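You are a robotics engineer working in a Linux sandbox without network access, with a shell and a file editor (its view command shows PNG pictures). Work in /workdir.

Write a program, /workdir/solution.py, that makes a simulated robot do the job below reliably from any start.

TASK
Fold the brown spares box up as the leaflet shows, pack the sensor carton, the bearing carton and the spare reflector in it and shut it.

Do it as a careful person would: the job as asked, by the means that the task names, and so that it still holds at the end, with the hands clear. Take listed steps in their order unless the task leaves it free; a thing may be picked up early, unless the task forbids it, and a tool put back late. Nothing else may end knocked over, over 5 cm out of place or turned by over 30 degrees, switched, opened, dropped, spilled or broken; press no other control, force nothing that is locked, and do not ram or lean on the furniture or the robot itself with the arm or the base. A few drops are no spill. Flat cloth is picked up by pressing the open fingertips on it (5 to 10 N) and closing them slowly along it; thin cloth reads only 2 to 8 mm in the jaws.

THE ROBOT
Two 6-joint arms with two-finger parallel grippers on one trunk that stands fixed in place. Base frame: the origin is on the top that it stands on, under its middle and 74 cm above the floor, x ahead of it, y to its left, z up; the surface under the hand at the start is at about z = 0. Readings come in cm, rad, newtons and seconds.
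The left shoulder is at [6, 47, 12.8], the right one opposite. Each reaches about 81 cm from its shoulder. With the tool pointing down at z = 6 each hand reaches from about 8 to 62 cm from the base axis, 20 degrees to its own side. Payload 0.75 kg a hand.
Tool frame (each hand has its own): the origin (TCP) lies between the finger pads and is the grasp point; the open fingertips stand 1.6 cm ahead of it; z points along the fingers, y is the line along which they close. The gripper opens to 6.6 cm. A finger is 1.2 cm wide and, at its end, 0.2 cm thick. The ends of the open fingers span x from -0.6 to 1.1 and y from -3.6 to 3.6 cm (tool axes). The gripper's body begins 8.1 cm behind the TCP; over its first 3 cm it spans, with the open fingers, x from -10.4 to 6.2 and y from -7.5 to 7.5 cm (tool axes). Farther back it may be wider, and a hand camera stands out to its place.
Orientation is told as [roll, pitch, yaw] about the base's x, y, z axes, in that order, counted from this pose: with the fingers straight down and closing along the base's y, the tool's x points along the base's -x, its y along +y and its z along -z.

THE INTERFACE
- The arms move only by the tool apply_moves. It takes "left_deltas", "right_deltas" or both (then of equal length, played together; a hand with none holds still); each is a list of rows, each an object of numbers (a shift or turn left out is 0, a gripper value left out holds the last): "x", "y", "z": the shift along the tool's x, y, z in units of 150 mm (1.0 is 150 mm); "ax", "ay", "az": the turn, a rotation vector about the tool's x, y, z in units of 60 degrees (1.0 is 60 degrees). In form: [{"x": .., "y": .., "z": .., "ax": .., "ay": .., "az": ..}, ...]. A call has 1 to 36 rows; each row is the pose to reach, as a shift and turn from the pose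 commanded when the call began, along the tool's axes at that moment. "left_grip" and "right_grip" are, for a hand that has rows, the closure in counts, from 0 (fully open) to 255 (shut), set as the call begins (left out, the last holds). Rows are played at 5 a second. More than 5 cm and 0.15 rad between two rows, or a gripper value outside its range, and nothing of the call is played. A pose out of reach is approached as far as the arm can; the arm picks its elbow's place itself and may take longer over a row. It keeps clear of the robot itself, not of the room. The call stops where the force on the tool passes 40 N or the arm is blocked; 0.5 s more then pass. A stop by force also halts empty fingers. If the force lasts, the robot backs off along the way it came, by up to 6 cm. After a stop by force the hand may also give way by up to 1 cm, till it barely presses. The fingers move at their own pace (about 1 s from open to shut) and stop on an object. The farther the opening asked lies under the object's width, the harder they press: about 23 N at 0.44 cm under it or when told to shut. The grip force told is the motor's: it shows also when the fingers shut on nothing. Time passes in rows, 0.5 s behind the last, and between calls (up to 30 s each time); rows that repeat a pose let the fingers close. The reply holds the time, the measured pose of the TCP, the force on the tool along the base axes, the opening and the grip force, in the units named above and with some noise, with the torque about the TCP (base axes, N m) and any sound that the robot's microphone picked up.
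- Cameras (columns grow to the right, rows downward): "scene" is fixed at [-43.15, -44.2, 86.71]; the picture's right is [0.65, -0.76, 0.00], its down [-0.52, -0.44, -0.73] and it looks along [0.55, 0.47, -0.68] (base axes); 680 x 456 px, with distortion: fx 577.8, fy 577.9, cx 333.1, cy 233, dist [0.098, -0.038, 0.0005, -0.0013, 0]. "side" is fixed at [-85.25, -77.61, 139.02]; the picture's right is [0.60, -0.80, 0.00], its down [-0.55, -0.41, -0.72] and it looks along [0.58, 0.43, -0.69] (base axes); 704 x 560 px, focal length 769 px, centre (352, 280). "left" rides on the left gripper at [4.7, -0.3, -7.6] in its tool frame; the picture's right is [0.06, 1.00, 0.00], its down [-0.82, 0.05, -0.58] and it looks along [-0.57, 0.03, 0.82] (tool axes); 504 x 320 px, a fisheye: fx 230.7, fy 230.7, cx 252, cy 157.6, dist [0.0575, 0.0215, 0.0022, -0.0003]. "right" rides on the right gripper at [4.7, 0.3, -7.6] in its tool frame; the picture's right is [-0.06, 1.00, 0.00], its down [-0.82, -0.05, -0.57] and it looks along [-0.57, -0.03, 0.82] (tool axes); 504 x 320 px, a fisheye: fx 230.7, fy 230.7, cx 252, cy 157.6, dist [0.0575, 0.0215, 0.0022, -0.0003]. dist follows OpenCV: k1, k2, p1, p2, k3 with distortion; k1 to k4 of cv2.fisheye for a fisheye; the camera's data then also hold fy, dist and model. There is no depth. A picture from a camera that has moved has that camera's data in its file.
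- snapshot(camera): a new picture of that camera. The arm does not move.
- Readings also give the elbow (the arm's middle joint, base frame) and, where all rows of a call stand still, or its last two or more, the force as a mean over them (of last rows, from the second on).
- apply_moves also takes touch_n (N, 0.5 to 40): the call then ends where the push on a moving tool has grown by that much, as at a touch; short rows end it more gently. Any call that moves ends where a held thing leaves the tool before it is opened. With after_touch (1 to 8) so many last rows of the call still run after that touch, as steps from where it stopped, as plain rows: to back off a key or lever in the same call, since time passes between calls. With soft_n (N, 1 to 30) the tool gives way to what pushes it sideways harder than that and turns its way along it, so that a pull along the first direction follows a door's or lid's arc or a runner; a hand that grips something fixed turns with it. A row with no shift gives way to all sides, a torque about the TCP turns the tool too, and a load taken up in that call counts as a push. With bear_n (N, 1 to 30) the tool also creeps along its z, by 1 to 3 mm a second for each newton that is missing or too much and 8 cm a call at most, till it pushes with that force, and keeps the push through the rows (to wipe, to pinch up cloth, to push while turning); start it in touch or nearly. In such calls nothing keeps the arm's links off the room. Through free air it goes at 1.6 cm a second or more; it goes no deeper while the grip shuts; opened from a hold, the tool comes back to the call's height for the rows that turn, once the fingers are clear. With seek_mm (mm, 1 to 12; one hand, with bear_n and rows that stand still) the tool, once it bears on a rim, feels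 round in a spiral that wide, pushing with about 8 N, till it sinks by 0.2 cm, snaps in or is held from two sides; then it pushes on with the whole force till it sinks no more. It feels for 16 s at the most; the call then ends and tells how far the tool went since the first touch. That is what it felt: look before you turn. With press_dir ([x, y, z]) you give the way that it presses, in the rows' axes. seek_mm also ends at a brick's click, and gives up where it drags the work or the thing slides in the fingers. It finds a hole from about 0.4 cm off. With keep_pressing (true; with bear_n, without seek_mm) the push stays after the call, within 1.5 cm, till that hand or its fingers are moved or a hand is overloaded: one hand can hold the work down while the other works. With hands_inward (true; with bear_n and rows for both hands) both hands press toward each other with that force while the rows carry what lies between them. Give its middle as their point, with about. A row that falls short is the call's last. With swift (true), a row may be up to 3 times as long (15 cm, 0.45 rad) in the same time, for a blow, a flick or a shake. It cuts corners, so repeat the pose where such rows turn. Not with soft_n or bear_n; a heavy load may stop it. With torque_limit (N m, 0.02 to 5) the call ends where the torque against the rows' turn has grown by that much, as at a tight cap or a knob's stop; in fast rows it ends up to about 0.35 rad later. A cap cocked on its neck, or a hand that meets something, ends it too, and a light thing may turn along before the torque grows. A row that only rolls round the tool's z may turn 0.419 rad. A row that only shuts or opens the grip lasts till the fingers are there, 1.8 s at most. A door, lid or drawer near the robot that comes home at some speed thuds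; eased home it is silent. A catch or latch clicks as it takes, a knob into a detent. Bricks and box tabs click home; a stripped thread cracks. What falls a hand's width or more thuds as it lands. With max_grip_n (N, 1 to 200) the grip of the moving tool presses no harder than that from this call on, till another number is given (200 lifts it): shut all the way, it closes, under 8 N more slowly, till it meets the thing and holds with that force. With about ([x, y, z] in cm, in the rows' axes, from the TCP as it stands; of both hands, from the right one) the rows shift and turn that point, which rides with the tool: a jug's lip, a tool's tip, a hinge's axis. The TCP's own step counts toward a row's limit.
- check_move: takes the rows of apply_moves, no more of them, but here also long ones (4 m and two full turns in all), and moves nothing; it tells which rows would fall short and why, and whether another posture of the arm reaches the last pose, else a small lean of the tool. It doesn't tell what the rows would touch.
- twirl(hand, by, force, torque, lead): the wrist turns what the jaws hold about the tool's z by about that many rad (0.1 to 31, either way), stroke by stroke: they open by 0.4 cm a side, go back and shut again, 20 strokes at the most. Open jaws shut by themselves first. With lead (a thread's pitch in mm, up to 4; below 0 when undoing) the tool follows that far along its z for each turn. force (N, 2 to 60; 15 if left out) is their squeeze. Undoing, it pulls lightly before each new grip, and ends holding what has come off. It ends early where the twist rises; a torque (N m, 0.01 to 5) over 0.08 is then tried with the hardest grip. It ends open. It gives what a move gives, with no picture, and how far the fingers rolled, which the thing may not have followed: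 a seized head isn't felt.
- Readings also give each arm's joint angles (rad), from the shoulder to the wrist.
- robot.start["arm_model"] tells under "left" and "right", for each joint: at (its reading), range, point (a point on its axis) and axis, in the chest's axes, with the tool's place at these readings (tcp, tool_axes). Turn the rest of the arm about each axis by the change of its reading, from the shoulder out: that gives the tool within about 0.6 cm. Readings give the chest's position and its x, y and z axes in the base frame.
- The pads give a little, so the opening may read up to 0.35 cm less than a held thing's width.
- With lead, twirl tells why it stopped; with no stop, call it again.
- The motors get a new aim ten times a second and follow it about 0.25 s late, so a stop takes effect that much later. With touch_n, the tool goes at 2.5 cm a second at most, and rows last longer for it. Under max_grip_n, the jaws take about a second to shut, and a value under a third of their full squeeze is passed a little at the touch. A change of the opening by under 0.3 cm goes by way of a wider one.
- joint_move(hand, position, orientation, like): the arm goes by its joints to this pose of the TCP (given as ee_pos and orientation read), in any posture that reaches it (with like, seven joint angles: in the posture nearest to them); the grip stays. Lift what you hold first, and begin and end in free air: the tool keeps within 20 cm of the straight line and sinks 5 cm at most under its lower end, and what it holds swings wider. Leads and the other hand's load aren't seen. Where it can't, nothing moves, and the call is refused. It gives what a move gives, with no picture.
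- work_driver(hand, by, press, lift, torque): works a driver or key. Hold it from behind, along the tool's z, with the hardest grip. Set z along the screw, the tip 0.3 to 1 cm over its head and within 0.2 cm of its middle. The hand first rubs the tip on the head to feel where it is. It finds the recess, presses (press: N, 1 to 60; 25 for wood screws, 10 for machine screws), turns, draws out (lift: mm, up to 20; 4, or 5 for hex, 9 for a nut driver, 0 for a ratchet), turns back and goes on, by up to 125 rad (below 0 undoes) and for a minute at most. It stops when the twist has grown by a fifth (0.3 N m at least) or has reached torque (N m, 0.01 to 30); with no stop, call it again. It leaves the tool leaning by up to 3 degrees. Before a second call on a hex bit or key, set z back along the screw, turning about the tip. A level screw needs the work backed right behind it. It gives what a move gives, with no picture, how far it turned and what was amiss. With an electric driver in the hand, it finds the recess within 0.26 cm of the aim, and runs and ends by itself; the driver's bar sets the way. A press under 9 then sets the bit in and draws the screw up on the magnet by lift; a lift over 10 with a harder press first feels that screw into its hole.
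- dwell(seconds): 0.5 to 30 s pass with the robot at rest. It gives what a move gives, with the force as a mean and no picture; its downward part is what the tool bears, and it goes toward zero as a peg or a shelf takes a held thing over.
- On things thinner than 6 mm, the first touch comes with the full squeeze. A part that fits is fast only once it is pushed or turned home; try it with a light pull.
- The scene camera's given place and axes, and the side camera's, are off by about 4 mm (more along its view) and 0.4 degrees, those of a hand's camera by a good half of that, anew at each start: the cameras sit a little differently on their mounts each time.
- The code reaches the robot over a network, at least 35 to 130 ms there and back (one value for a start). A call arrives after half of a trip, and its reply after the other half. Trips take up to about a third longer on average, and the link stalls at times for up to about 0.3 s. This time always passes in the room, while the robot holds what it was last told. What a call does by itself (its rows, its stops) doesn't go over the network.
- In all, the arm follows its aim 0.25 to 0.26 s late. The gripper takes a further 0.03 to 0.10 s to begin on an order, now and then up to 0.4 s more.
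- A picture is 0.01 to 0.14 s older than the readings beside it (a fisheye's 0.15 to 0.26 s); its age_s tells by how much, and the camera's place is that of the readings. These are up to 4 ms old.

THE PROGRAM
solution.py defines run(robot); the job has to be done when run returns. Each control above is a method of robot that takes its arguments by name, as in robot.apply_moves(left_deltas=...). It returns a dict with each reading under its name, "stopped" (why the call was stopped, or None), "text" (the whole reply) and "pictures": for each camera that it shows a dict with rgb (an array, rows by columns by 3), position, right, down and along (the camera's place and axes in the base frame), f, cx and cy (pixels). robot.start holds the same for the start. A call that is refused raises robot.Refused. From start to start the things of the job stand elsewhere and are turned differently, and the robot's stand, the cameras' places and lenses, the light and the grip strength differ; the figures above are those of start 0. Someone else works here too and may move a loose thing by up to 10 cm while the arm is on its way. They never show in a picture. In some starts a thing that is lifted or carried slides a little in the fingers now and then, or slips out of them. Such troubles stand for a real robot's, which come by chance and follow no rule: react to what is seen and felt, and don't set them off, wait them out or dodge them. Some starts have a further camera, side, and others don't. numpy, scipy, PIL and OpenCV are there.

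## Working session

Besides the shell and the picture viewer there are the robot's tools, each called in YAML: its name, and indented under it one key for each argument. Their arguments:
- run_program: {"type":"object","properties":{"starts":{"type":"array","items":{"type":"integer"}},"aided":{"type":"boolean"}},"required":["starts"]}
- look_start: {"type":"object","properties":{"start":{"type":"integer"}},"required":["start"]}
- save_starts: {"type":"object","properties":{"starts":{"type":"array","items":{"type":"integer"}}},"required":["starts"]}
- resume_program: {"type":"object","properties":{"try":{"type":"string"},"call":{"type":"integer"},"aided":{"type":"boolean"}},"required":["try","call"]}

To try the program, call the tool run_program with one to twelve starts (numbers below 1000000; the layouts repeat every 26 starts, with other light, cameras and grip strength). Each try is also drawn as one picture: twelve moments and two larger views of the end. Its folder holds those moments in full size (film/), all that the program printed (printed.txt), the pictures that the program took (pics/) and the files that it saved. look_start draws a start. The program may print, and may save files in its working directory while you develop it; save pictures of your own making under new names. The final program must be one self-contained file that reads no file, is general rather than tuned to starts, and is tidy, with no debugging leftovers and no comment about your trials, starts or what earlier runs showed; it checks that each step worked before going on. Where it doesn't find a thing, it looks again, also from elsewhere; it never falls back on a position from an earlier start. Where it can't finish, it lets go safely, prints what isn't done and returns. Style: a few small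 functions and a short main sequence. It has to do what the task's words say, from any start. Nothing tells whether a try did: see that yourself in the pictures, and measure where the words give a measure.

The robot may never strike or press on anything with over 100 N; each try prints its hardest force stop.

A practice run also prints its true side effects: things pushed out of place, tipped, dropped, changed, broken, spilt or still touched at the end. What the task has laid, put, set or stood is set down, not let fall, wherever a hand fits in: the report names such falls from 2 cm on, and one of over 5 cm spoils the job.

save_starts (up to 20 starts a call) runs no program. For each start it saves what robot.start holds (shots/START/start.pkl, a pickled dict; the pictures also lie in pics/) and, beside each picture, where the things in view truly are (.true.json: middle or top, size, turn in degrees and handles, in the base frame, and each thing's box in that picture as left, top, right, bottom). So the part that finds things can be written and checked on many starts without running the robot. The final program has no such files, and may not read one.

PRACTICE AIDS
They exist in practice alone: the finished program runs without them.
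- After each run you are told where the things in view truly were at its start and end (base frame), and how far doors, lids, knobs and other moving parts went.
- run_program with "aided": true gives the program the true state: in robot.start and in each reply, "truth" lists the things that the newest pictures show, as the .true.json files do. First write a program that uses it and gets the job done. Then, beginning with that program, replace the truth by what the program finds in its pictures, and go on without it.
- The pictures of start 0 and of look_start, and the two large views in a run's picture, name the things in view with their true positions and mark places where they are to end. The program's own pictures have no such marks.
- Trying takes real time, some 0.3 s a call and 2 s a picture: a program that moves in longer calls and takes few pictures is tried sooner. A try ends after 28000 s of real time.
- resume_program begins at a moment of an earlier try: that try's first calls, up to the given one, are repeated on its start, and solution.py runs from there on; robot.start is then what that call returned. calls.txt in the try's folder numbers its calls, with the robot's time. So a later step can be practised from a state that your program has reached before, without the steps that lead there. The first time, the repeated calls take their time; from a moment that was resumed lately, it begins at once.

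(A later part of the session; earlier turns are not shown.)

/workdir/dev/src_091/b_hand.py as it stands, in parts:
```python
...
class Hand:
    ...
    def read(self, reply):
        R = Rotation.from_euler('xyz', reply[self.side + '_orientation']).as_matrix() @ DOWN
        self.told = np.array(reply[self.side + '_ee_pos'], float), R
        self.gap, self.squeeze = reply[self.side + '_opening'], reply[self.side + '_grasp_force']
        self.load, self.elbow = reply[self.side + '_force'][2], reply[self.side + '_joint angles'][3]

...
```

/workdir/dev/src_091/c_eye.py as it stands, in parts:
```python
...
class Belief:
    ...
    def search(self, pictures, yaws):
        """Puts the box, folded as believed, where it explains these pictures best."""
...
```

View /tmp/m208.png

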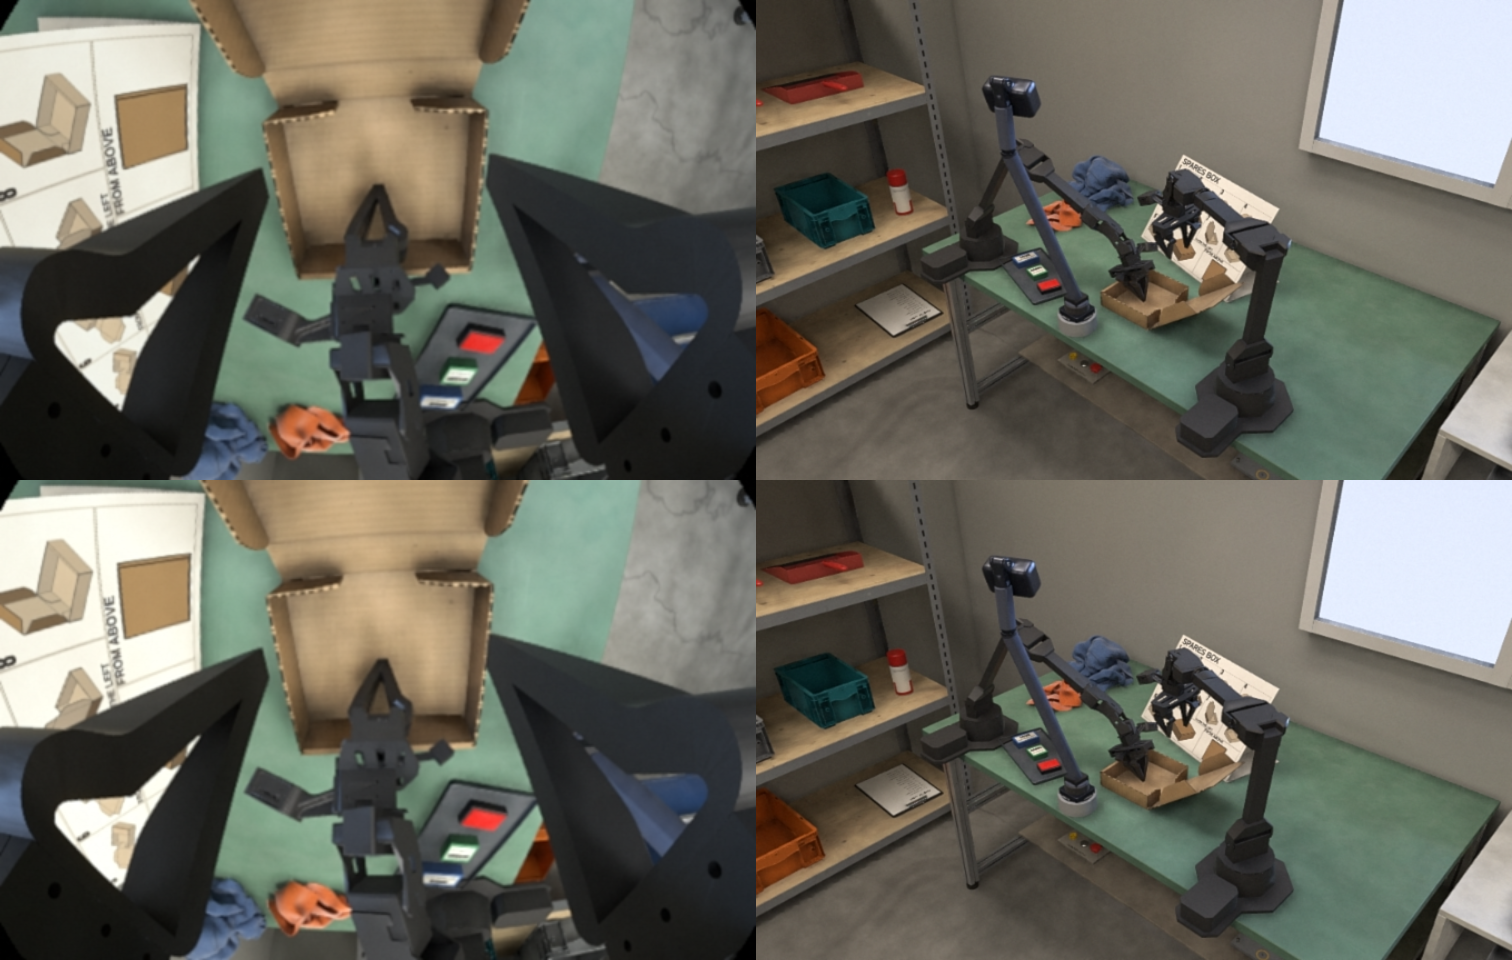

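View /tmp/m218.png

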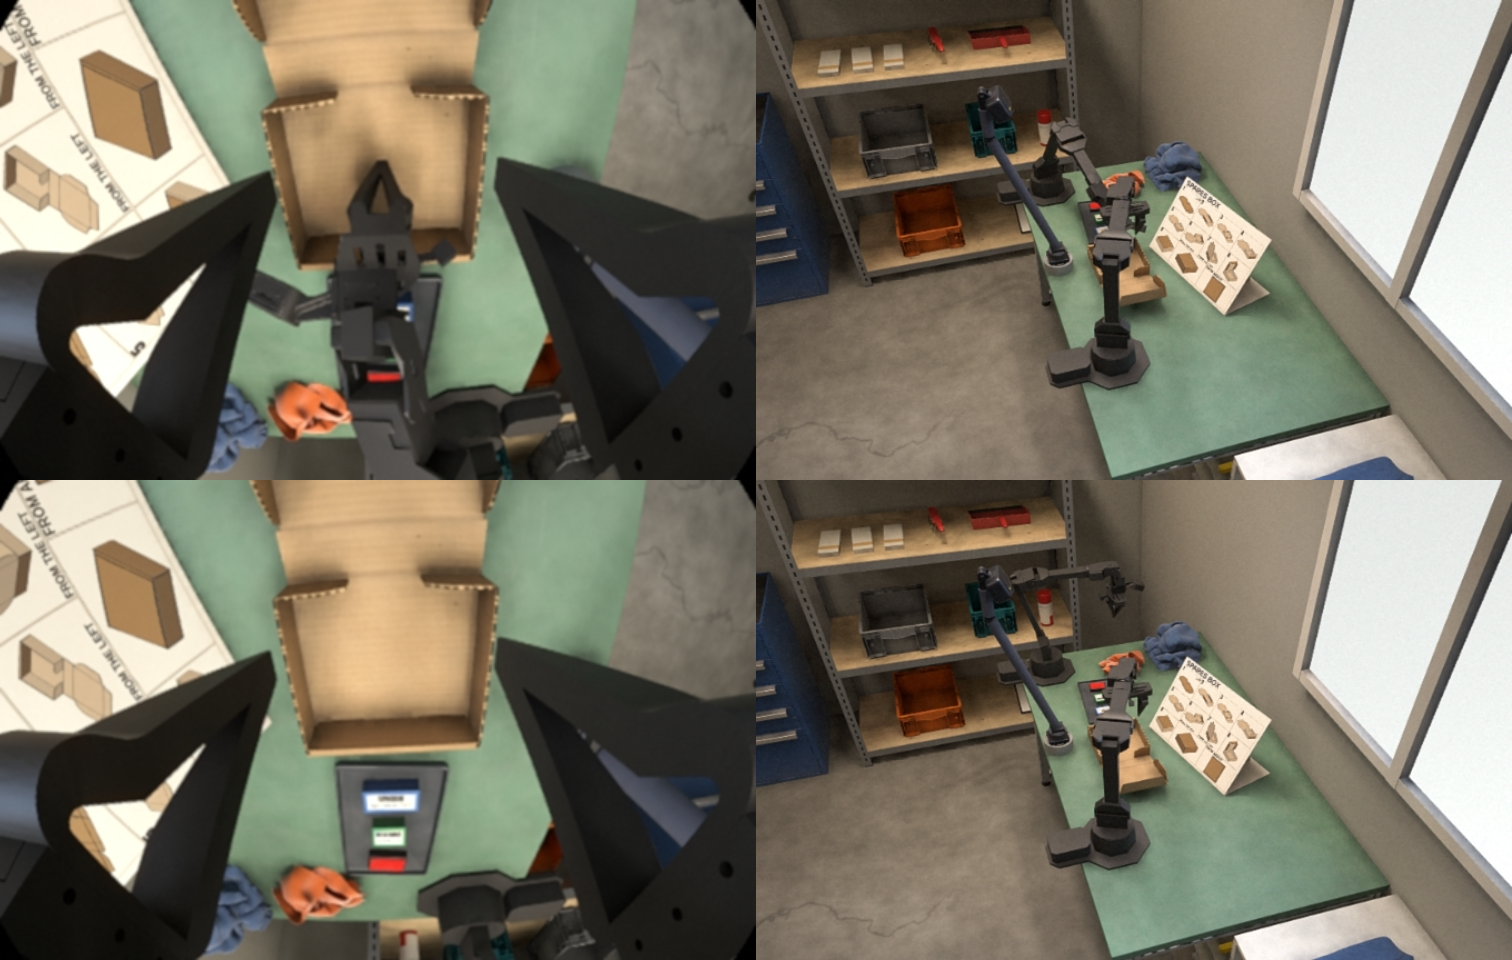

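```bash
cd /workdir && for d in runs/09[01]_* runs/084_*; do echo -n "${d:5} "; grep -h "crimp_wing" $d/log.txt | grep -v "^#" | awk '{print $2, $7}' | python3 -c "
import sys
L=[l.split() for l in sys.stdin]
from collections import Counter
ls=sorted({int(l[0].split(':')[1]) for l in L if ':' in l[0]})
w=ls[2] if len(ls)>2 else 0
print(*[l[1] for l in L if l[0].endswith(':%d'%w)],end=' | ')"; grep "^V" $d/log.txt | grep -o "FL=[-0-9/]*" | head -2 | tr '\n' ' '; echo; done; sed -n '/^# 18/,/^# 19/p' runs/091_start*/log.txt | head -32 | cut -c1-150
```

```text
090_start130 w0.00/23 w0.00/23 | FL=0/-8 FL=0/-8 
090_start131 w2.02/3 w0.00/24 w0.00/24 w0.00/24 w1.76/2 | FL=0/-6 FL=0/-6 
090_start132 w0.00/25 w0.00/26 | FL=0/-7 FL=0/-7 
090_start133 w2.05/3 w0.00/15 w0.00/15 | FL=0/-6 FL=0/-6 
090_start140 w0.00/26 w0.00/25 | FL=0/-6 FL=0/-6 
090_start141 w2.04/3 w1.94/3 | FL=0/-7 FL=0/-7 
090_start142 w1.98/3 w2.01/3 | FL=0/-6 FL=0/-6 
090_start144 w0.00/24 w0.00/23 | FL=0/-8 FL=0/-8 
090_start146 w0.00/24 w0.00/24 | FL=0/-7 FL=0/-7 
090_start147 w0.00/19 w1.61/3 | FL=0/-5 FL=0/-5 
090_start148 w0.00/15 w0.00/16 w0.00/15 | FL=72/75 
090_start149 w0.00/21 w0.00/21 | FL=78/76 
091_start152 w0.00/24 w1.99/2 | FL=0/-6 FL=0/-6 
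091_start153 w2.05/4 w0.00/16 | FL=0/-6 FL=0/-6 
091_start154 w2.00/3 w1.75/4 | FL=0/-7 FL=0/-7 
091_start155 w1.98/2 w0.00/25 | FL=0/-8 FL=0/-8 
091_start159 w0.00/18 w0.00/17 | FL=0/-6 FL=0/-6 
091_start160 w2.00/2 w0.00/23 | FL=0/-6 FL=0/-6 
091_start161 w0.00/26 w0.00/26 | FL=0/-5 FL=0/-5 
091_start162 w1.99/4 w2.02/3 | FL=0/-7 FL=0/-7 
091_start163 w0.00/23 w1.94/2 | FL=0/-6 FL=0/-6 
091_start164 w0.00/17 w1.97/3 | FL=0/-5 FL=0/-5 
091_start165 w0.00/25 w0.00/26 | FL=0/-8 FL=0/-8 
091_start169 w2.04/3 w2.06/4 w1.97/3 | FL=0/-6 FL=0/-6 
084_start108 w0.00/25 w0.00/26 | FL=0/-5 FL=0/-5 
084_start109 w0.00/24 w1.98/2 | FL=0/-6 FL=0/-6 
084_start111 w0.00/18 w1.98/3 w0.00/18 | FL=0/-4 FL=0/-4 
084_start112  | 
084_start113 w1.93/3 w1.96/2 | FL=0/-6 FL=0/-6 
084_start117 w0.00/25 w0.00/24 | FL=0/-7 FL=0/-7 
084_start119 w2.04/4 w2.01/2 | FL=0/-6 FL=0/-6 
084_start124 w2.04/4 w1.94/1 w0.00/16 | FL=79/76 
084_start125  | 
084_start128 w0.00/24 w1.98/2 | FL=0/-7 FL=0/-7 
084_start129 w0.00/17 w1.98/4 | FL=0/-8 FL=0/-8 
084_start32 w0.00/24 w0.00/24 w0.00/25 w1.99/3 w1.92/3 w1.92/2 | FL=0/-7 FL=0/-7 
# 18 375 g [('wing', -1)] 07:12:09
  376 park:219 l -0.1,0.8,20.1 e-0.2,0.4,0.1 F-1,1,-6 w0.00/24
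  377 park:219 l 12.1,52.8,22.0 e-0.1,0.5,0.0 F-2,0,-1 w0.00/24
  378 view:567 r 0.1,-9.9,22.1 e0.1,0.1,0.1 F-0,-2,-0 w6.61/0
  379 view:568 r 0.1,-9.8,22.1 e0.1,0.2,0.1 F1,-1,0 w6.61/0
V 381 ok 341 1.0 [19.3 -6.8 -0.4] [-0.2  0.1 -0.4] BW=41/41
  382 carry:772 r 8.7,-0.0,2.7 e-0.2,-0.0,-0.1 F0,0,1 w3.50/0
  383 carry:773 r 8.7,0.0,2.6 e-0.2,0.0,-0.2 F1,2,5 w0.17/33 box 19.3,-6.9,0.0 t=5 BW=40
  384 carry:774 r 6.3,2.4,2.7 e-0.2,0.1,-0.1 F-2,-3,-1 w0.17/33 box 16.7,-3.5,-7.0
  385 carry:777 r 8.6,0.1,2.7 e-0.3,0.1,-0.1 F-1,-4,-1 w3.46/0 t=0 BW=38
  386 view:567 r 8.5,-0.0,14.9 e-0.4,-0.0,-0.1 F-1,-1,-1 w3.46/0
  387 view:567 r -0.1,-3.0,14.9 e-0.1,-0.0,-0.1 F1,4,0 w6.58/0
  388 view:568 r -0.2,-3.0,14.9 e-0.2,-0.0,-0.1 F0,3,0 w6.58/0
V 390 ok 181 1.0 [16.6 -3.6 -6.1] [-0.2 -0.  -0.1]
  391 steady_box:947 l 0.8,4.0,10.2 e0.8,3.7,0.9 F-1,3,0 w0.00/24
!! 391 steady_box:947 left hand out of reach, approached as far as the arm can: row 21 (row 21: the arm would meet the other arm; short by 1.5 cm and 
!! FAILED 391 a move fell short ['steady_box:947', 'over:204', 'go:180', 'move:533']
  392 let_go:1286 r 0.1,-2.8,15.8 e0.0,0.2,0.2 F-1,-0,-2 w6.58/0
  393 let_go:1286 l 0.7,4.0,10.7 e-0.1,-0.2,-0.1 F0,-0,-1 w0.00/24
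  394 let_go:1286 r 0.1,-2.8,15.8 e-0.0,0.2,0.3 F-0,-0,-2 w6.58/0
  395 let_go:1286 l 0.7,4.0,10.8 e-0.1,-0.3,0.1 F1,-1,-1 w0.00/24
  396 let_go:1286 r 0.1,-2.9,21.5 e-0.0,0.1,-0.0 F0,-2,-1 w6.58/0
  397 let_go:1286 l 0.9,7.0,16.2 e0.1,-0.1,0.2 F1,0,-1 w0.00/24
  398 park:219 r 14.0,-35.3,23.8 e-0.2,-0.2,-0.2 F2,1,1 w6.58/0
  399 park:219 l 0.9,6.9,19.9 e0.0,-0.1,-0.1 F0,0,-2 w0.00/24
  400 park:219 l 10.4,49.6,22.0 e0.3,-0.4,-0.0 F-2,-0,-2 w0.00/23
  401 view:567 r 0.1,-9.9,22.1 e0.1,0.1,0.1 F-0,-3,-2 w6.58/0
  402 view:568 r 0.1,-9.9,22.1 e0.1,0.1,0.1 F-0,-2,-2 w6.58/0
V 404 ok 265 1.0 [16.6 -3.5 -6.5] [-0.2  0.1 -0.5] BW=38/38
  405 carry:772 r 9.1,-0.1,2.9 e0.2,-0.1,0.1 F0,1,1 w3.46/0
  406 carry:773 r 9.0,-0.1,2.8 e0.1,-0.1,-0.0 F-0,0,2 w0.17/33 box 17.0,-3.6,-7.0 t=5
  407 carry:774 r 12.2,-1.8,2.9 e0.1,-0.0,0.1 F1,3,-1 w0.17/33 box 19.9,-7.0,0.0
```

```bash
cd /workdir && cat src/f_pack.py; cat dev/t_share.py | head -40; cat S
```

```text
# ---------------------------------------------------------------------------------------------- packing
# A spare's width and its place in the box; then, of its coloured part, the colour channel, the faintest tint,
# the half sides and the heights as it lies on the tray.

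Spare = namedtuple('Spare', 'width slot channel faintest half heights')
SPARES = {'sensor carton': Spare(4.0, (-3.1, -3.0), 2, 0.02, (3.5, 2.0), (0.4, 2.6)),
          'bearing carton': Spare(4.6, (4.1, -0.3), 1, 0.04, (2.3, 2.3), (0.4, 2.4)),
          'spare reflector': Spare(4.0, (-3.1, 2.4), 0, 0.2, (2.8, 1.8), (2.0, 2.2))}
COMPASS = np.stack([cos(np.arange(0, 360, 5)), sin(np.arange(0, 360, 5))])
SURVEY = [pose([x, y, 20], rz(yaw)) for x, y, yaw in ((16, -2, 0), (16, 16, 0), (30, 24, 0), (12, 27, -90), (24, 42, 0))]
GRIP_HEIGHT, CARRY_HEIGHT = 1.1, 7.2


def patches(picture, camera, spare, height):
    """The outlines of all patches of the spare's colour and about its size, as seen at this height."""
    x, y = np.mgrid[-10:55:0.125, -35:55:0.125]
    rgb = sample(cv2.GaussianBlur(picture['rgb'].astype(np.float32), (0, 0), 0.7),
                 project(picture, camera, np.stack([x, y, height + 0 * x], -1)))
    tint = (3 * rgb[..., spare.channel] - rgb.sum(2)) / 2 / (rgb.sum(2) + 30)
    for level in np.geomspace(spare.faintest, 0.45, 24):
        for outline in cv2.findContours((tint > level).astype(np.uint8), cv2.RETR_LIST, cv2.CHAIN_APPROX_SIMPLE)[0]:
            j, i, across, down = cv2.boundingRect(outline)
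            patch = tint[i:i + down, j:j + across]
            if 25 < min(patch.shape) <= max(patch.shape) < 90 and cv2.contourArea(outline, True) < 0 \
                    and (patch > 1.2 * level + 0.02).mean() > 0.08:
                yield outline[:, 0, ::-1] * 0.125 + [x.min(), y.min()]


def spot_spare(job, picture, spare, lifts=(0, 1, 2)):
    """Where a patch has the spare's outline: x, y, its lift above the tray's floor and yaw. Or None."""
    camera, yaws, fits = job.belief.camera(picture), np.arange(0, 180, 2), []
    eye, corners = camera[0], np.array(list(product(*((-half, half) for half in spare.half), spare.heights)))
    corners = np.array([corners @ rz(yaw).T for yaw in yaws])
    height = spare.heights[1] + lifts[0]
    for points, lift in product(patches(picture, camera, spare, height), lifts):
        depth = height - eye[2]
        middle = eye[:2] + ((points.min(0) + points.max(0)) / 2 - eye[:2]) * (1 + (lift - lifts[0]) / depth)
        rays = corners + np.r_[middle, lift] - eye
        excess = (points @ COMPASS).max(0) - ((eye[:2] + rays[..., :2] * depth / rays[..., 2:]) @ COMPASS).max(1)
        shift = excess @ np.linalg.pinv(COMPASS)
        misfit = np.sqrt(((excess - shift @ COMPASS) ** 2).mean(1)) + 0.05 * (lift - lifts[0])
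        fits.append((misfit.min(), *(middle + shift[misfit.argmin()]), lift, yaws[misfit.argmin()]))
    return np.array(min(fits)[1:]) if fits and min(fits)[0] < 0.4 else None


def lean_for_reach(tip):
    """The left hand leans toward its shoulder where that is far, and away from it where it is near."""
    out = (tip - SHOULDER['left']) * [1, 1, 0]
    distance = np.linalg.norm(out)
    return turned(np.radians(np.interp(distance, (14, 20, 48, 54), (-16, 0, 0, 5))) * np.cross(out / distance, Z))


def at_spare(job, spare, place, height, back=0):
    """A pose of the left hand across the spare, with the camera bracket off the pole, shoulder and leaflet."""
    def turned_to(yaw):
        tip = place[:3] + rz(yaw) @ [-back, 0, height]
        return pose(tip, lean_for_reach(tip) @ rz(yaw))

    def drawbacks(yaw):
        x, y = bracket = place[:2] + 12 * np.array([cos(yaw), sin(yaw)])
        cramped = max(9 - np.hypot(x, y), 15 - np.linalg.norm(bracket - SHOULDER['left'][:2]), min(x - 38, 18 - y), 0)
        return not job.left.reaches(turned_to(yaw), 0.08), cramped, abs(yaw)

    yaws = (place[3] + np.arange(0, 360, 90 if spare.half[0] == spare.half[1] else 180)) % 360 - 180
    return job.left.near(*turned_to(min(yaws, key=drawbacks))[:2])


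def find_spare(job, spare):
    """Seeks the spare with the scene camera, then from several poses, and follows it till the hand is close above."""
    for view in None, *SURVEY:
        place, height = spot_spare(job, job.view(job.left, view, 20) if view else job.picture(), spare), 10
        for _ in range(6):
            if place is None:
                break
            before, close = place, height < 10
            picture = job.view(job.left, at_spare(job, spare, place, height, height / 5 - 0.8), 0 if close else 12)
            place = spot_spare(job, picture, spare)
            still = place is not None and np.linalg.norm(place[:2] - before[:2]) < 1.5
            if still and close:
                return place
            place, height = before if close else place, 4 if still else 10
    raise Failed('a spare was not found')


def draw_clear(job, spare, place):
    """Draws a spare away from what leaves no room for a finger beside it, by the shut fingertips on its top."""
    hand, (x, y, _) = job.left, job.in_box(place[:3])
    along = rz(place[3]) @ X
    way = 3 * along * np.sign(along @ ([22, 16, 0] - place[:3]))
    if max(abs(x), abs(y)) < 13.5:
        way = (job.at([*spare.slot, 0] if max(abs(x), abs(y)) < 8 else [1.2 * x, 1.2 * y, 0])[0] - place[:3]) * [1, 1, 0]
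    hand.go(at_spare(job, spare, place, 5))
    hand.grip(0, rows=6)
    hand.go(at_spare(job, spare, place, 3.4))
    hand.feel_down(at_spare(job, spare, place, 1), 0.2)
    tip, R, _ = hand.goal()
    hand.go((tip + way, R, np.r_[way, 0, 0, 0]), step=0.3)
    hand.back_off(5)


def lies_in_box(job, spare, place):
    """Whether the spare lies clear of the walls and of the room that the wings and the flap need."""
    corners = [job.in_box(place[:3] + rz(place[3]) @ [*corner, 0]) for corner in product(*((-half, half) for half in spare.half))]
    return all(abs(x) < 7.8 and -7.8 < y < 6 for x, y, _ in corners)


def watch_box(job):
    job.look(job.right, np.array([0, -25, 23]), rz(90))


def set_down(job, spare):
    """Lowers the held spare to its place till the floor bears it, allowing for how it sits in the jaws."""
    hand, (x, y) = job.left, spare.slot
    held = spot_spare(job, job.picture(hand), spare, [hand.tip()[2] - GRIP_HEIGHT])
    if held is not None:
        x += (job.in_box(hand.tip()) - job.in_box(held[:3]))[0]
    lean = lean_for_reach(job.at([x, y, 0])[0])
    hand.go(job.at([x, y, CARRY_HEIGHT], lean), job.at([x, y, GRIP_HEIGHT + 0.7], lean), step=1)
    hand.feel_down(job.at([x, y, GRIP_HEIGHT - 0.6], lean), 0.25)


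def pack(job, spare):
    """Takes a spare across its width, sets it down in its place in the box and checks how it lies."""
    hand = job.left

    def check_grip():
        if abs(hand.gap - spare.width) > 0.8:
            raise Failed('the spare is not in the jaws')

    watch_box(job)
    place = find_spare(job, spare)
    hand.go(at_spare(job, spare, place, 3.2), gap=min(spare.width + 2, OPEN))
    if not hand.feel_down(at_spare(job, spare, place, GRIP_HEIGHT), 0.4) \
            and hand.tip()[2] > place[2] + spare.heights[1] - 0.6:
        return draw_clear(job, spare, place)
    hand.grip(0, 18, rows=6)
    check_grip()
    above = job.at([*spare.slot, CARRY_HEIGHT])[0]
    hand.go(at_spare(job, spare, place, CARRY_HEIGHT - place[2]), pose(above, lean_for_reach(above) @ rz(job.place()[2])), step=1.5)
    watch_box(job)
    check_grip()
    set_down(job, spare)
    check_grip()
    hand.grip(spare.width + 0.9)
    hand.back_off(8, step=1.5)
    place = spot_spare(job, job.view(hand, at_spare(job, spare, np.r_[above[:2], 0, job.place()[2]], 10, 1.2)), spare)
    return place is not None and lies_in_box(job, spare, place)


# ---------------------------------------------------------------------------------------------- shutting

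HINGE, PUSHER = along_lid(4.8, 90), rx(28) @ rz(90)


def on_lid(job, reach, angle, force):
    """The pose of the right fingertips on the lid, this far from its hinge."""
    tip = HINGE + reach * spoke(90 - angle) + 0.3 * spoke(180 - angle)
    return job.at(tip, PUSHER, push=force * spoke(-min(1.5 * angle, 90)))


def look_at_front(job, unsure=()):
    job.look(job.left, np.array([0, 20, 12]), rx(-20) @ rz(-90), dict.fromkeys(unsure, ANY_ANGLE))


def swing_lid(job):
    """Pushes the lid over till its wings are inside the sides. One that is creased already is pushed low down."""
    def behind(slope, room=0):
        return job.at(along_lid(20.8, slope) - [0, room, 2.5], rx(slope / 3.2) @ rz(90))

    hand, back, rest = job.right, job.angle('back'), job.angle('lid')
    if rest < 10:
        reach = 7.5
        hand.over(behind(back, 1.5), 22, gap=0)
        hand.go(*map(behind, np.linspace(back, UPRIGHT, 7)), job.at(HINGE + [0, -0.7, reach], PUSHER), step=1)
    else:
        reach = 4
        hand.over(job.at([0, -24, 4], PUSHER), 22, gap=0)
        hand.go(job.at([0, -14, 4], PUSHER), job.at(HINGE - 0.5 * Y, PUSHER), on_lid(job, 0.3, rest, 1.5), step=0.6)
    for angle in 15, 30, 40, 45, 50, 55, 62, 68:
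        if angle == 62:
            job.left.go(job.at([0, 11, 8], rx(-30)), step=1)
        if angle > rest:
            hand.go(on_lid(job, reach, angle, 1.5), step=0.4)
        if hand.load > 10:
            raise Failed('a wing has met a side')
    job.expect({'back': 89, 'lid': 67})


def tuck_flap(job):
    """Bends the flap in behind the front wall with the left hand, while the right one presses the lid home."""
    def on_flap(angle, y=6.6, force=1.5):
        return job.at([0, y, HINGE[2] + 15.3 * cos(angle) - 2], rx(-30), push=-force * Y)

    left, right = job.left, job.right
    look_at_front(job)
    reach = (job.in_box(right.tip()) - HINGE) @ spoke(90 - 68)
    left.go(on_flap(68, 16, 0), on_flap(68, 10.5, 0), gap=0)
    left.go(on_flap(68), step=0.4)
    for angle in 72, 76, 79:
        job.move({left: [on_flap(angle)], right: [on_lid(job, reach, angle, 3)]}, step=0.2)
    left.go(job.at([0, 10, 8], rx(-30)), step=0.4)
    for angle in 84, 87, 90:
        right.go(on_lid(job, reach, angle, 3), step=0.2)
    job.wait(8)
    right.back_off(2, step=0.4)
    right.back_off(10)
    job.expect({'back': 89, 'lid': 92, 'flap': 88})


def shut_lid(job):
    """Shuts the lid and checks that it stays down by itself."""
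    hold_down(job, job.left, np.array([0, 7.7, 5.05]), rx(-30), 5)
    job.look(job.right, np.array([0, -10, 22]), rz(90), {'lid' if job.angle('lid') else 'back': ANY_ANGLE})
    try:
        swing_lid(job)
        tuck_flap(job)
        job.wait(20)
        look_at_front(job, ['lid'])
        return job.angle('back') + job.angle('lid') > 174
    finally:
        job.expect({'back': 49, 'lid': 40, 'flap': 80})  # where another attempt would find them


exec(open('/workdir/dev/v.py').read()); new=card_and_bench
s=open('/workdir/dev/src_065/c_eye.py').read(); exec(s[s.index('def card_and_bench'):s.index('def find_edges')]); old=card_and_bench
for r in sorted(glob.glob('/workdir/runs/066*')):
    f=open(r+'/looks.pkl','rb'); P=[]
    try:
        while True:
            d=pickle.load(f)
            if d[0]=='pic': P.append(d)
    except EOFError: pass
    R=[]
    for k,d in enumerate(P[:-5]):
        c=dict(d[1]); c['rgb']=cv2.imdecode(c['rgb'],1); b=Belief(); b.state=P[5][2] if 'start7' in r else d[2]; o=[]
        for fn in old,new:
            c['kinds']=fn(c); e=find_edges(c,b.camera(c),b.state,4); o+=[len(e[0]),e[3]]
        R.append(o)
    R=np.array(R); print(r[-8:],R.sum(0),'worst loss',R[np.argmin((R[:,2]+10)/(R[:,0]+10))], R[1])
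#!/usr/bin/env python3
"""S RUNNO : per start the step calls, the alarms and the last true angles"""
import sys,glob,re
for d in sorted(glob.glob(f'/workdir/runs/{sys.argv[1]}*'),key=lambda d:int(d.split('start')[1])):
    L=open(d+'/log.txt').read().split('\n'); print('==',d.split('/')[-1],' '.join(':'.join(l.split()[1:3]) for l in L if l[:1]=='#'))
    seen=set()
    for l in L:
        if (l[:2]=='!!' and 'heard' not in l and 'left the tool' not in l and 'FAILED' not in l) or 'LOST' in l or ('FAILED' in l and not re.search('stopped in|fell short',l)): print('  ',re.sub(r'out of reach, approached as far as the arm can|\(the readings.*|the force on the tool passed its limit','',l)[:130])
        for m in re.findall(r'(?:lea|tra)\([^)]*\)',l):
            if m[:3] in seen: print('   moved',*l.split()[:2],m)
            seen.add(m[:3])
    T=dict(x for l in L if l[:2]=='  ' for x in re.findall(r' ([A-Z]+[+-]?)=(-?\d+)',l))
    if T: print('  ',' '.join(f'{k}={v}' for k,v in T.items()))
```

```bash
cd /workdir && grep -h "crimp_wing\|^V.*W[+-]=" runs/091_start152/log.txt | cut -c1-130 | head -40
```

```text
V 351 ok 264 1.0 [19.5 -7.1  0.5] [-0.2 -0.  -0.5] BW=37/37 W+=80/78 FL=0/-6
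# 17 351 crimp_wing [('wing', 1)] 07:10:48
  358 crimp_wing:1011 r 7.4,-8.1,17.1 e0.2,-0.1,0.0 F2,2,0 w6.58/0
  359 crimp_wing:1012 r 7.2,-8.0,17.0 e0.0,-0.1,0.0 F3,1,2 w5.11/0 W+=86
  360 crimp_wing:1011 r 6.9,-8.2,17.1 e0.2,-0.2,0.1 F0,-3,0 w5.11/1 W+=97
  361 crimp_wing:1012 r 6.7,-8.1,17.1 e0.1,-0.1,0.1 F-1,-2,-0 w4.17/2 W+=106
  362 crimp_wing:1011 r 6.5,-8.3,17.1 e0.4,-0.1,0.2 F1,-2,0 w4.38/2 BW=80 W+=112
  363 crimp_wing:1012 r 6.1,-8.2,17.0 e0.1,-0.1,0.2 F0,-2,-0 w3.01/3 W+=130
  364 crimp_wing:1011 r 6.2,-8.5,16.9 e0.5,-0.0,0.2 F0,0,-0 w3.01/3 FL=-2
!! 364 crimp_wing:1011 stopped in row 2 (right hand): the held thing left the tool; the commanded pose is now the measured one
  365 crimp_wing:1011 l -0.1,0.5,0.2 e-0.1,0.1,-0.1 F-1,3,6 w0.00/24 r 6.1,-8.6,16.9 e0.3,-0.2,0.1 F2,-2,0 w2.97/1
  366 crimp_wing:1012 r 5.9,-8.6,16.9 e0.1,-0.2,0.1 F2,-0,0 w2.17/4 W+=143
!! 366 crimp_wing:1012 stopped in row 2 (right hand): the held thing left the tool; the commanded pose is now the measured one
  367 crimp_wing:1012 l -0.2,0.4,0.2 e-0.1,0.1,-0.1 F-0,-0,9 w0.00/24 r 5.9,-8.6,16.9 e0.2,-0.2,0.1 F0,-2,1 w1.96/3 BW=82 W+=146
  368 crimp_wing:1013 l -0.2,0.4,0.1 e-0.1,0.1,-0.2 F0,-0,10 w0.00/24 r 5.9,-8.6,16.9 e0.2,-0.1,0.1 F1,-1,2 w1.96/3
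  369 crimp_wing:1016 r 7.4,-8.0,17.0 e-0.2,-0.4,-0.1 F1,3,1 w6.61/0 W+=86
  370 crimp_wing:1017 r 7.8,-28.0,10.8 e-0.3,-0.1,0.1 F0,0,2 w6.61/0 BW=42
V 375 ok 267 1.0 [19.3 -7.2 -0.5] [-0.2  0.  -0.5] BW=43/42 W+=89/86
V 432 ok 276 1.0 [19.8 -7.1  0.8] [-0.2  0.  -0.2] BW=37/37 W-=79/78 FL=0/-6
# 19 432 crimp_wing [('wing', -1)] 07:14:54
  439 crimp_wing:1011 r -7.1,-7.8,17.1 e0.1,0.1,0.0 F-0,2,1 w6.58/0 BW=82
  440 crimp_wing:1012 r -7.0,-7.9,17.0 e0.2,0.0,0.0 F-0,2,0 w5.14/0 FL=-3 W-=89
  441 crimp_wing:1011 r -6.6,-7.9,17.0 e-0.0,0.1,0.1 F-2,-2,-0 w5.14/1 W-=104
  442 crimp_wing:1012 r -6.5,-7.8,17.0 e0.2,0.2,0.1 F-1,1,-2 w4.09/2 FL=-1 W-=114
  443 crimp_wing:1011 r -6.3,-8.0,17.0 e-0.2,0.1,0.1 F-3,-2,-0 w4.06/0 FL=-4 W-=121
  444 crimp_wing:1012 r -6.0,-8.0,17.0 e0.1,0.1,0.1 F-2,-3,0 w3.04/2 W-=134
  445 crimp_wing:1011 r -5.9,-8.2,16.9 e-0.2,0.2,0.1 F-3,-3,-0 w3.01/1 W-=136
  446 crimp_wing:1012 r -5.6,-8.3,16.9 e0.1,0.1,0.1 F-2,-3,-1 w1.78/3 W-=155
  447 crimp_wing:1013 r -5.4,-8.3,16.9 e0.3,0.2,0.1 F-1,0,0 w1.99/2
  448 crimp_wing:1016 r -7.4,-7.6,17.1 e0.1,-0.0,0.0 F1,1,1 w6.61/0 W-=91
  449 crimp_wing:1017 r -8.2,-27.8,10.8 e-0.1,0.1,0.1 F0,2,2 w6.61/0 BW=43
V 454 ok 278 1.0 [19.9 -7.   0.8] [-0.1  0.1 -0.2] BW=43/43 W-=91/91
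```

```bash
cd /workdir && python3 - <<'E'
import glob,re
for d in sorted(glob.glob('runs/09[01]_*')+glob.glob('runs/08[14]_*')):
    L=open(d+'/log.txt').read().split('\n')
    cur=[];out=[]
    for l in L:
        if 'crimp_wing:' in l and l[:2]=='  ':
            cur.append((int(re.search(r'crimp_wing:(\d+)',l)[1]),re.findall(r'w([\d.]+)/(\d+)',l)[-1],re.findall(r'W[+-]=(\d+)',l)))
        elif l[:1]=='V' and cur:
            ls=sorted({c[0] for c in cur})
            if len(ls)>2:
                mx=max([int(x) for c in cur for x in c[2]] or [0])
                w=[c[1] for c in cur if c[0]==ls[2]][0]
                out.append(f"[{''.join(c[1][1][:1] for c in cur if c[0]==ls[1])} {w[0]}/{w[1]} max{mx} {' '.join(re.findall(r'W[+-]=[\d/]+',l)[-1:])}]")
            cur=[]
    fl=[re.search(r'FL=[-\d/]+',l)[0] for l in L if l[:1]=='V' and re.search(r'FL=\d+/\d\d',l)]
    print(d[5:],*out,*fl[:1])
E
```

```text
081_start32
081_start52 [14423 1.97/2 max152 W+=93/91] [1221223 1.73/3 max153 W-=91/90] FL=76/76
081_start53 [0332 2.01/2 max149 W+=88/86] [23324 1.95/2 max154 W-=94/92] FL=79/77
081_start54
081_start55 [1234 2.02/3 max148 W+=89/88] [0244 2.02/4 max148 W-=91/89] FL=76/77
081_start63 [0134 1.98/3 max149 W+=91/89] [51322 1.90/2 max123 W-=83/81] FL=82/79
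081_start64 [12134 2.02/4 max145 W+=88/86] [123323 2.04/3 max149 W-=90/88] FL=77/76
081_start68 [0334 1.53/4 max157 W+=90/89] [0033424 2.04/2 max154 W-=92/91] FL=77/76
081_start71 [02313 1.90/3 max150 W+=90/88] [12322 2.02/3 max149 W-=90/88] FL=80/76
081_start75 [122424 1.74/3 max153 W+=91/90] [02123 2.04/2 max153 W-=92/90] FL=85/76
084_start108 [12342 1.98/2 max146 W+=87/85] [02223 1.94/2 max155 W-=94/93] FL=77/76
084_start109 [002322 1.96/2 max151 W+=89/87] [1133 1.98/2 max149 W-=90/89] FL=79/77
084_start111 [112333 2.30/1 max151 W+=91/91] [0223 1.98/3 max152 W+=91/91] [02233 2.05/3 max148 W-=89/88] FL=81/76
084_start112
084_start113 [1333 1.93/3 max148 W+=88/89] [0334 1.96/2 max149 W-=90/90] FL=76/77
084_start117 [122323 1.99/2 max154 W+=93/92] [033133 1.99/2 max155 W-=91/91] FL=79/76
084_start119 [1324 2.04/4 max147 W+=89/88] [13212 2.01/2 max150 W-=91/89] FL=76/75
084_start124 [031234 2.04/4 max145 W+=88/86] [2300 1.94/1 max119 W-=84/81] [13222 1.99/2 max150 W-=95/92] FL=79/76
084_start125
084_start128 [12343 1.98/3 max149 W+=90/89] [0333 1.98/2 max157 W-=92/90] FL=79/76
084_start129 [121224 1.98/2 max155 W+=92/90] [02224 1.98/4 max148 W-=91/89] FL=79/77
084_start32 [122324 1.94/3 max151 W+=89/90] [022413 1.97/2 max153 W-=80/89] [02212 1.97/2 max153 W-=80/90] [0223 1.99/3 max152 W-=80/90] [1222 1.92/3 max157 W-=80/91] [1222 1.92/2 max158 W-=80/91]
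090_start130 [13323 1.85/3 max155 W+=93/92] [01224 1.98/2 max148 W-=90/88] FL=78/76
090_start131 [00234 2.02/3 max147 W+=85/88] [112213 1.82/4 max154 W+=90/92] [12122 2.05/3 max149 W-=72/90] [11223 2.27/1 max154 W-=95/92] [0123 1.76/2 max157 W-=93/92] FL=88/77
090_start132 [12333 1.98/2 max155 W+=89/88] [20342 1.96/2 max151 W-=88/87] FL=77/76
090_start133 [21213213 2.05/3 max122 W+=81/80] [1023434 1.98/2 max140 W+=85/83] [2212234 1.98/2 max150 W+=92/90]
090_start140 [01133 2.26/2 max151 W+=91/90] [0021344 2.02/1 max145 W-=89/88] FL=77/76
090_start141 [12233 2.04/3 max150 W+=91/89] [1223 1.94/3 max152 W-=93/91] FL=79/76
090_start142 [14233 1.98/3 max147 W+=88/88] [12122 2.01/3 max149 W-=90/89] FL=76/75
090_start144 [13232 2.04/3 max148 W+=90/88] [12324 1.96/2 max153 W-=93/91] FL=78/78
090_start146 [11334 1.97/2 max151 W+=89/89] [01322 1.97/2 max152 W-=88/87] FL=76/77
090_start147 [02424 1.97/2 max149 W+=87/86] [0213 1.61/3 max160 W-=93/92] FL=76/76
090_start148 [14324 2.01/3 max148 W+=89/88] [12322 2.04/2 max147 W-=85/84] [12224 1.97/3 max152 W-=87/86] FL=72/75
090_start149 [11322 1.76/3 max150 W+=89/88] [11321 2.27/2 max146 W-=92/92] FL=78/76
091_start152 [02343 1.96/3 max146 W+=89/86] [0223 1.99/2 max155 W-=91/91] FL=76/76
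091_start153 [11244 2.05/4 max147 W+=90/88] [22313 2.31/1 max154 W-=91/88] FL=78/76
091_start154 [1244 2.00/3 max148 W+=91/88] [11344 1.75/4 max154 W-=92/91] FL=77/77
091_start155 [1233 1.98/2 max149 W+=89/89] [1022232 1.96/2 max150 W-=87/86] FL=76/76
091_start159 [102343 1.73/3 max156 W+=93/92] [033231 2.05/3 max152 W-=94/92] FL=79/77
091_start160 [2132 2.00/2 max149 W+=90/87] [01233 1.79/3 max151 W-=92/90] FL=76/76
091_start161 [12242 1.94/3 max145 W+=88/86] [11424 1.94/3 max151 W-=91/90] FL=77/75
091_start162 [0233 1.99/4 max149 W+=89/89] [1223 2.02/3 max149 W-=91/89] FL=79/77
091_start163 [02324 1.82/3 max153 W+=92/90] [01114 1.94/2 max150 W-=92/90] FL=81/75
091_start164 [22323 1.97/4 max150 W+=89/86] [1244 1.97/3 max147 W-=89/88] FL=78/76
091_start165 [12133 1.78/3 max157 W+=93/92] [123443 1.93/2 max152 W-=91/90] FL=78/76
091_start169 [12233 2.04/3 max146 W+=91/87] [0234 2.06/4 max146 W-=87/87] [0234 1.97/3 max152 W-=92/90] FL=78/77
```

```bash
cd /workdir && cat dev/v.py; cat src/a_arm.py
```

```text
import sys, time, pickle, glob, json
for _f in ('a_arm','c_eye'): exec(open(f'/workdir/src/{_f}.py').read())
sys.path.insert(0,'/workdir/dev')
from cam import truth, start
np.set_printoptions(precision=2, suppress=True, linewidth=200)
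def prep(c,name,told=None,way=0):
    c=dict(c,name=name); c['kinds']=card_and_bench(c)
    if told: c['told']=told; c['joints']=inverse(name,*told)-PLAY*way
    return c
def draw(b,c,k=1):
    im=c['rgb'][...,::-1].copy(); kind=c['kinds'][1]; im[kind==0]//=2; im=cv2.resize(im,None,fx=k,fy=k); cam=b.camera(c)
    i,P,_,_=silhouette(b.state,cam[0]); j=find_edges(c,cam,b.state,3)[0]
    for n,u in zip(i,project(c,cam,P)): cv2.circle(im,tuple(int(v) for v in np.round((u+.5)*k-.5)),1,(255,0,0) if n in j else (0,0,255),-1)
    return im
def sheet(ims,cols,out='/workdir/pics/m.png'):
    h,w=max(i.shape[0] for i in ims),max(i.shape[1] for i in ims); W=np.zeros((h*-(-len(ims)//cols),w*cols,3),np.uint8)
    for n,i in enumerate(ims): W[n//cols*h:n//cols*h+i.shape[0],n%cols*w:n%cols*w+i.shape[1]]=i
    cv2.imwrite(out,W)
"""Folds the spares box as its leaflet shows, packs the three spares and shuts the lid.

Lengths are in cm, forces in N, joint angles in rad and all other angles in degrees.
"""
import re
from collections import namedtuple
from contextlib import suppress
from itertools import product

import cv2
import numpy as np
from scipy.spatial.transform import Rotation

X, Y, Z = np.eye(3)
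DOWN = np.diag([-1.0, 1.0, -1.0])


class Failed(Exception):
    """A step didn't work out."""


def cos(a):
    return np.cos(np.radians(a))


def sin(a):
    return np.sin(np.radians(a))


def turned(vector):
    return cv2.Rodrigues(np.asarray(vector, float))[0]


def turn_of(R):
    return Rotation.from_matrix(R).as_rotvec()


def rx(a):
    return turned(np.radians(a) * X)


def ry(a):
    return turned(np.radians(a) * Y)


def rz(a):
    return turned(np.radians(a) * Z)


# ---------------------------------------------------------------------------------------------- the arms

SHOULDER = {'left': np.array([6.0, 47.0, 12.8]), 'right': np.array([6.0, -47.0, 12.8])}
UPPER, BEND, FORE, HAND = np.hypot(6, 30), np.arctan2(6, 30), 30.0, 19.97
LOWEST, HIGHEST = np.array([-3, -1.78, 0.3, -3, 0.1, -3.05]), np.array([3, 1.2, 3.05, 3, 2.17, 3.05])
TIP, OPEN = np.array([0.3, 0.0, 1.6]), 6.6
STIFFNESS = np.array([65, 180, 130, 65, 125, 10.0])
SAG, FRICTION, LOAD_FRICTION, PLAY = np.array([[0, 13.7, 6.4, 31, 21.7, 0], [4.5, 1.9, 0, 3.4, 2, 5.6],
                                               [0, 7.1, 9.6, 7.4, 5.9, 0], [3, 0, 0, 6, 3, 2]]) / 1000


def links(q):
    """Upper arm, forearm, tool axes and joint axes at these joint angles."""
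    waist = turned(q[0] * Z)
    elbow = waist @ turned((q[1] + q[2]) * Y)
    rolled = elbow @ turned(q[3] * Z)
    R = rolled @ turned(q[4] * Y) @ turned(q[5] * Z)
    axes = np.array([Z, waist @ Y, waist @ Y, elbow @ Z, rolled @ Y, R @ Z])
    return UPPER * waist @ turned((q[1] + BEND) * Y) @ Z, FORE * elbow @ Z, R, axes


def forward(side, q):
    upper, fore, R, _ = links(q)
    return SHOULDER[side] + upper + fore + HAND * R @ Z, R


def inverse(side, p, R):
    wrist = p - HAND * R @ Z - SHOULDER[side]
    fold = np.arccos(np.clip((wrist @ wrist - UPPER ** 2 - FORE ** 2) / (2 * UPPER * FORE), -1, 1))
    waist = np.arctan2(wrist[1], wrist[0])
    lean = np.arctan2(np.hypot(*wrist[:2]), wrist[2]) - np.arctan2(FORE * np.sin(fold), UPPER + FORE * np.cos(fold))
    M = (turned(waist * Z) @ turned((lean + fold) * Y)).T @ R
    return np.array([waist, lean - BEND, fold + BEND, np.arctan2(M[1, 2], M[0, 2]),
                     np.arccos(np.clip(M[2, 2], -1, 1)), np.arctan2(M[2, 1], -M[2, 0])])


def lead(q, way, wrench):
    """How far the soft joints must be aimed past q to stand there, moving this way and pushing so."""
    upper, fore, R, axes = links(q)
    beyond = np.outer([1, 1, 0, 0, 0, 0], upper), np.outer([1, 1, 1, 0, 0, 0], fore)
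    weight = (np.cross(beyond[0] / 30 + beyond[1] / 31.5 + R @ [-0.03, 0, 0.214], -Z) * axes).sum(1)
    torque = np.cross(axes, sum(beyond) + R @ (HAND * Z + TIP)) @ wrench[:3] / 100 + axes @ wrench[3:]
    return torque / STIFFNESS - SAG * weight + way * (PLAY + FRICTION + LOAD_FRICTION * np.abs(weight))
```

save_starts:
  starts: [208,218]

```text
shots/208: start.pkl, pics/000_scene.true.json, pics/000_right.true.json, pics/000_left.true.json, pics/000_side.true.json
shots/218: start.pkl, pics/000_scene.true.json, pics/000_right.true.json, pics/000_left.true.json, pics/000_side.true.json
```

```bash
cd /workdir && ls runs/092_start208/pics | grep png | head -40 | tr '\n' ' '; echo; ls runs/092_start218/pics | grep png | head -40 | tr '\n' ' '
```

```text
000_left.png 000_right.png 000_scene.png 000_side.png 003_scene.png 006_right.png 010_right.png 017_left.png 021_left.png 025_scene.png 028_right.png 029_scene.png 045_right.png 046_scene.png 047_scene.png 051_right.png 054_right.png 058_right.png 062_right.png 069_left.png 073_left.png 076_left.png 080_scene.png 083_right.png 084_scene.png 130_right.png 131_scene.png 134_right.png 135_scene.png 144_right.png 145_scene.png 188_right.png 189_scene.png 192_right.png 193_scene.png 209_right.png 210_scene.png 221_right.png 222_scene.png 234_right.png 
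000_left.png 000_right.png 000_scene.png 000_side.png 004_scene.png 007_right.png 011_right.png 018_left.png 022_left.png 026_scene.png 030_right.png 031_scene.png 048_right.png 049_scene.png 050_scene.png 054_right.png 057_right.png 061_right.png 065_right.png 072_left.png 076_left.png 079_left.png 083_scene.png 086_right.png 087_scene.png 117_right.png 118_scene.png 153_right.png 154_scene.png 157_right.png 158_scene.png 166_right.png 167_scene.png 210_right.png 211_scene.png 214_right.png 215_scene.png 230_right.png 231_scene.png 242_right.png 
```

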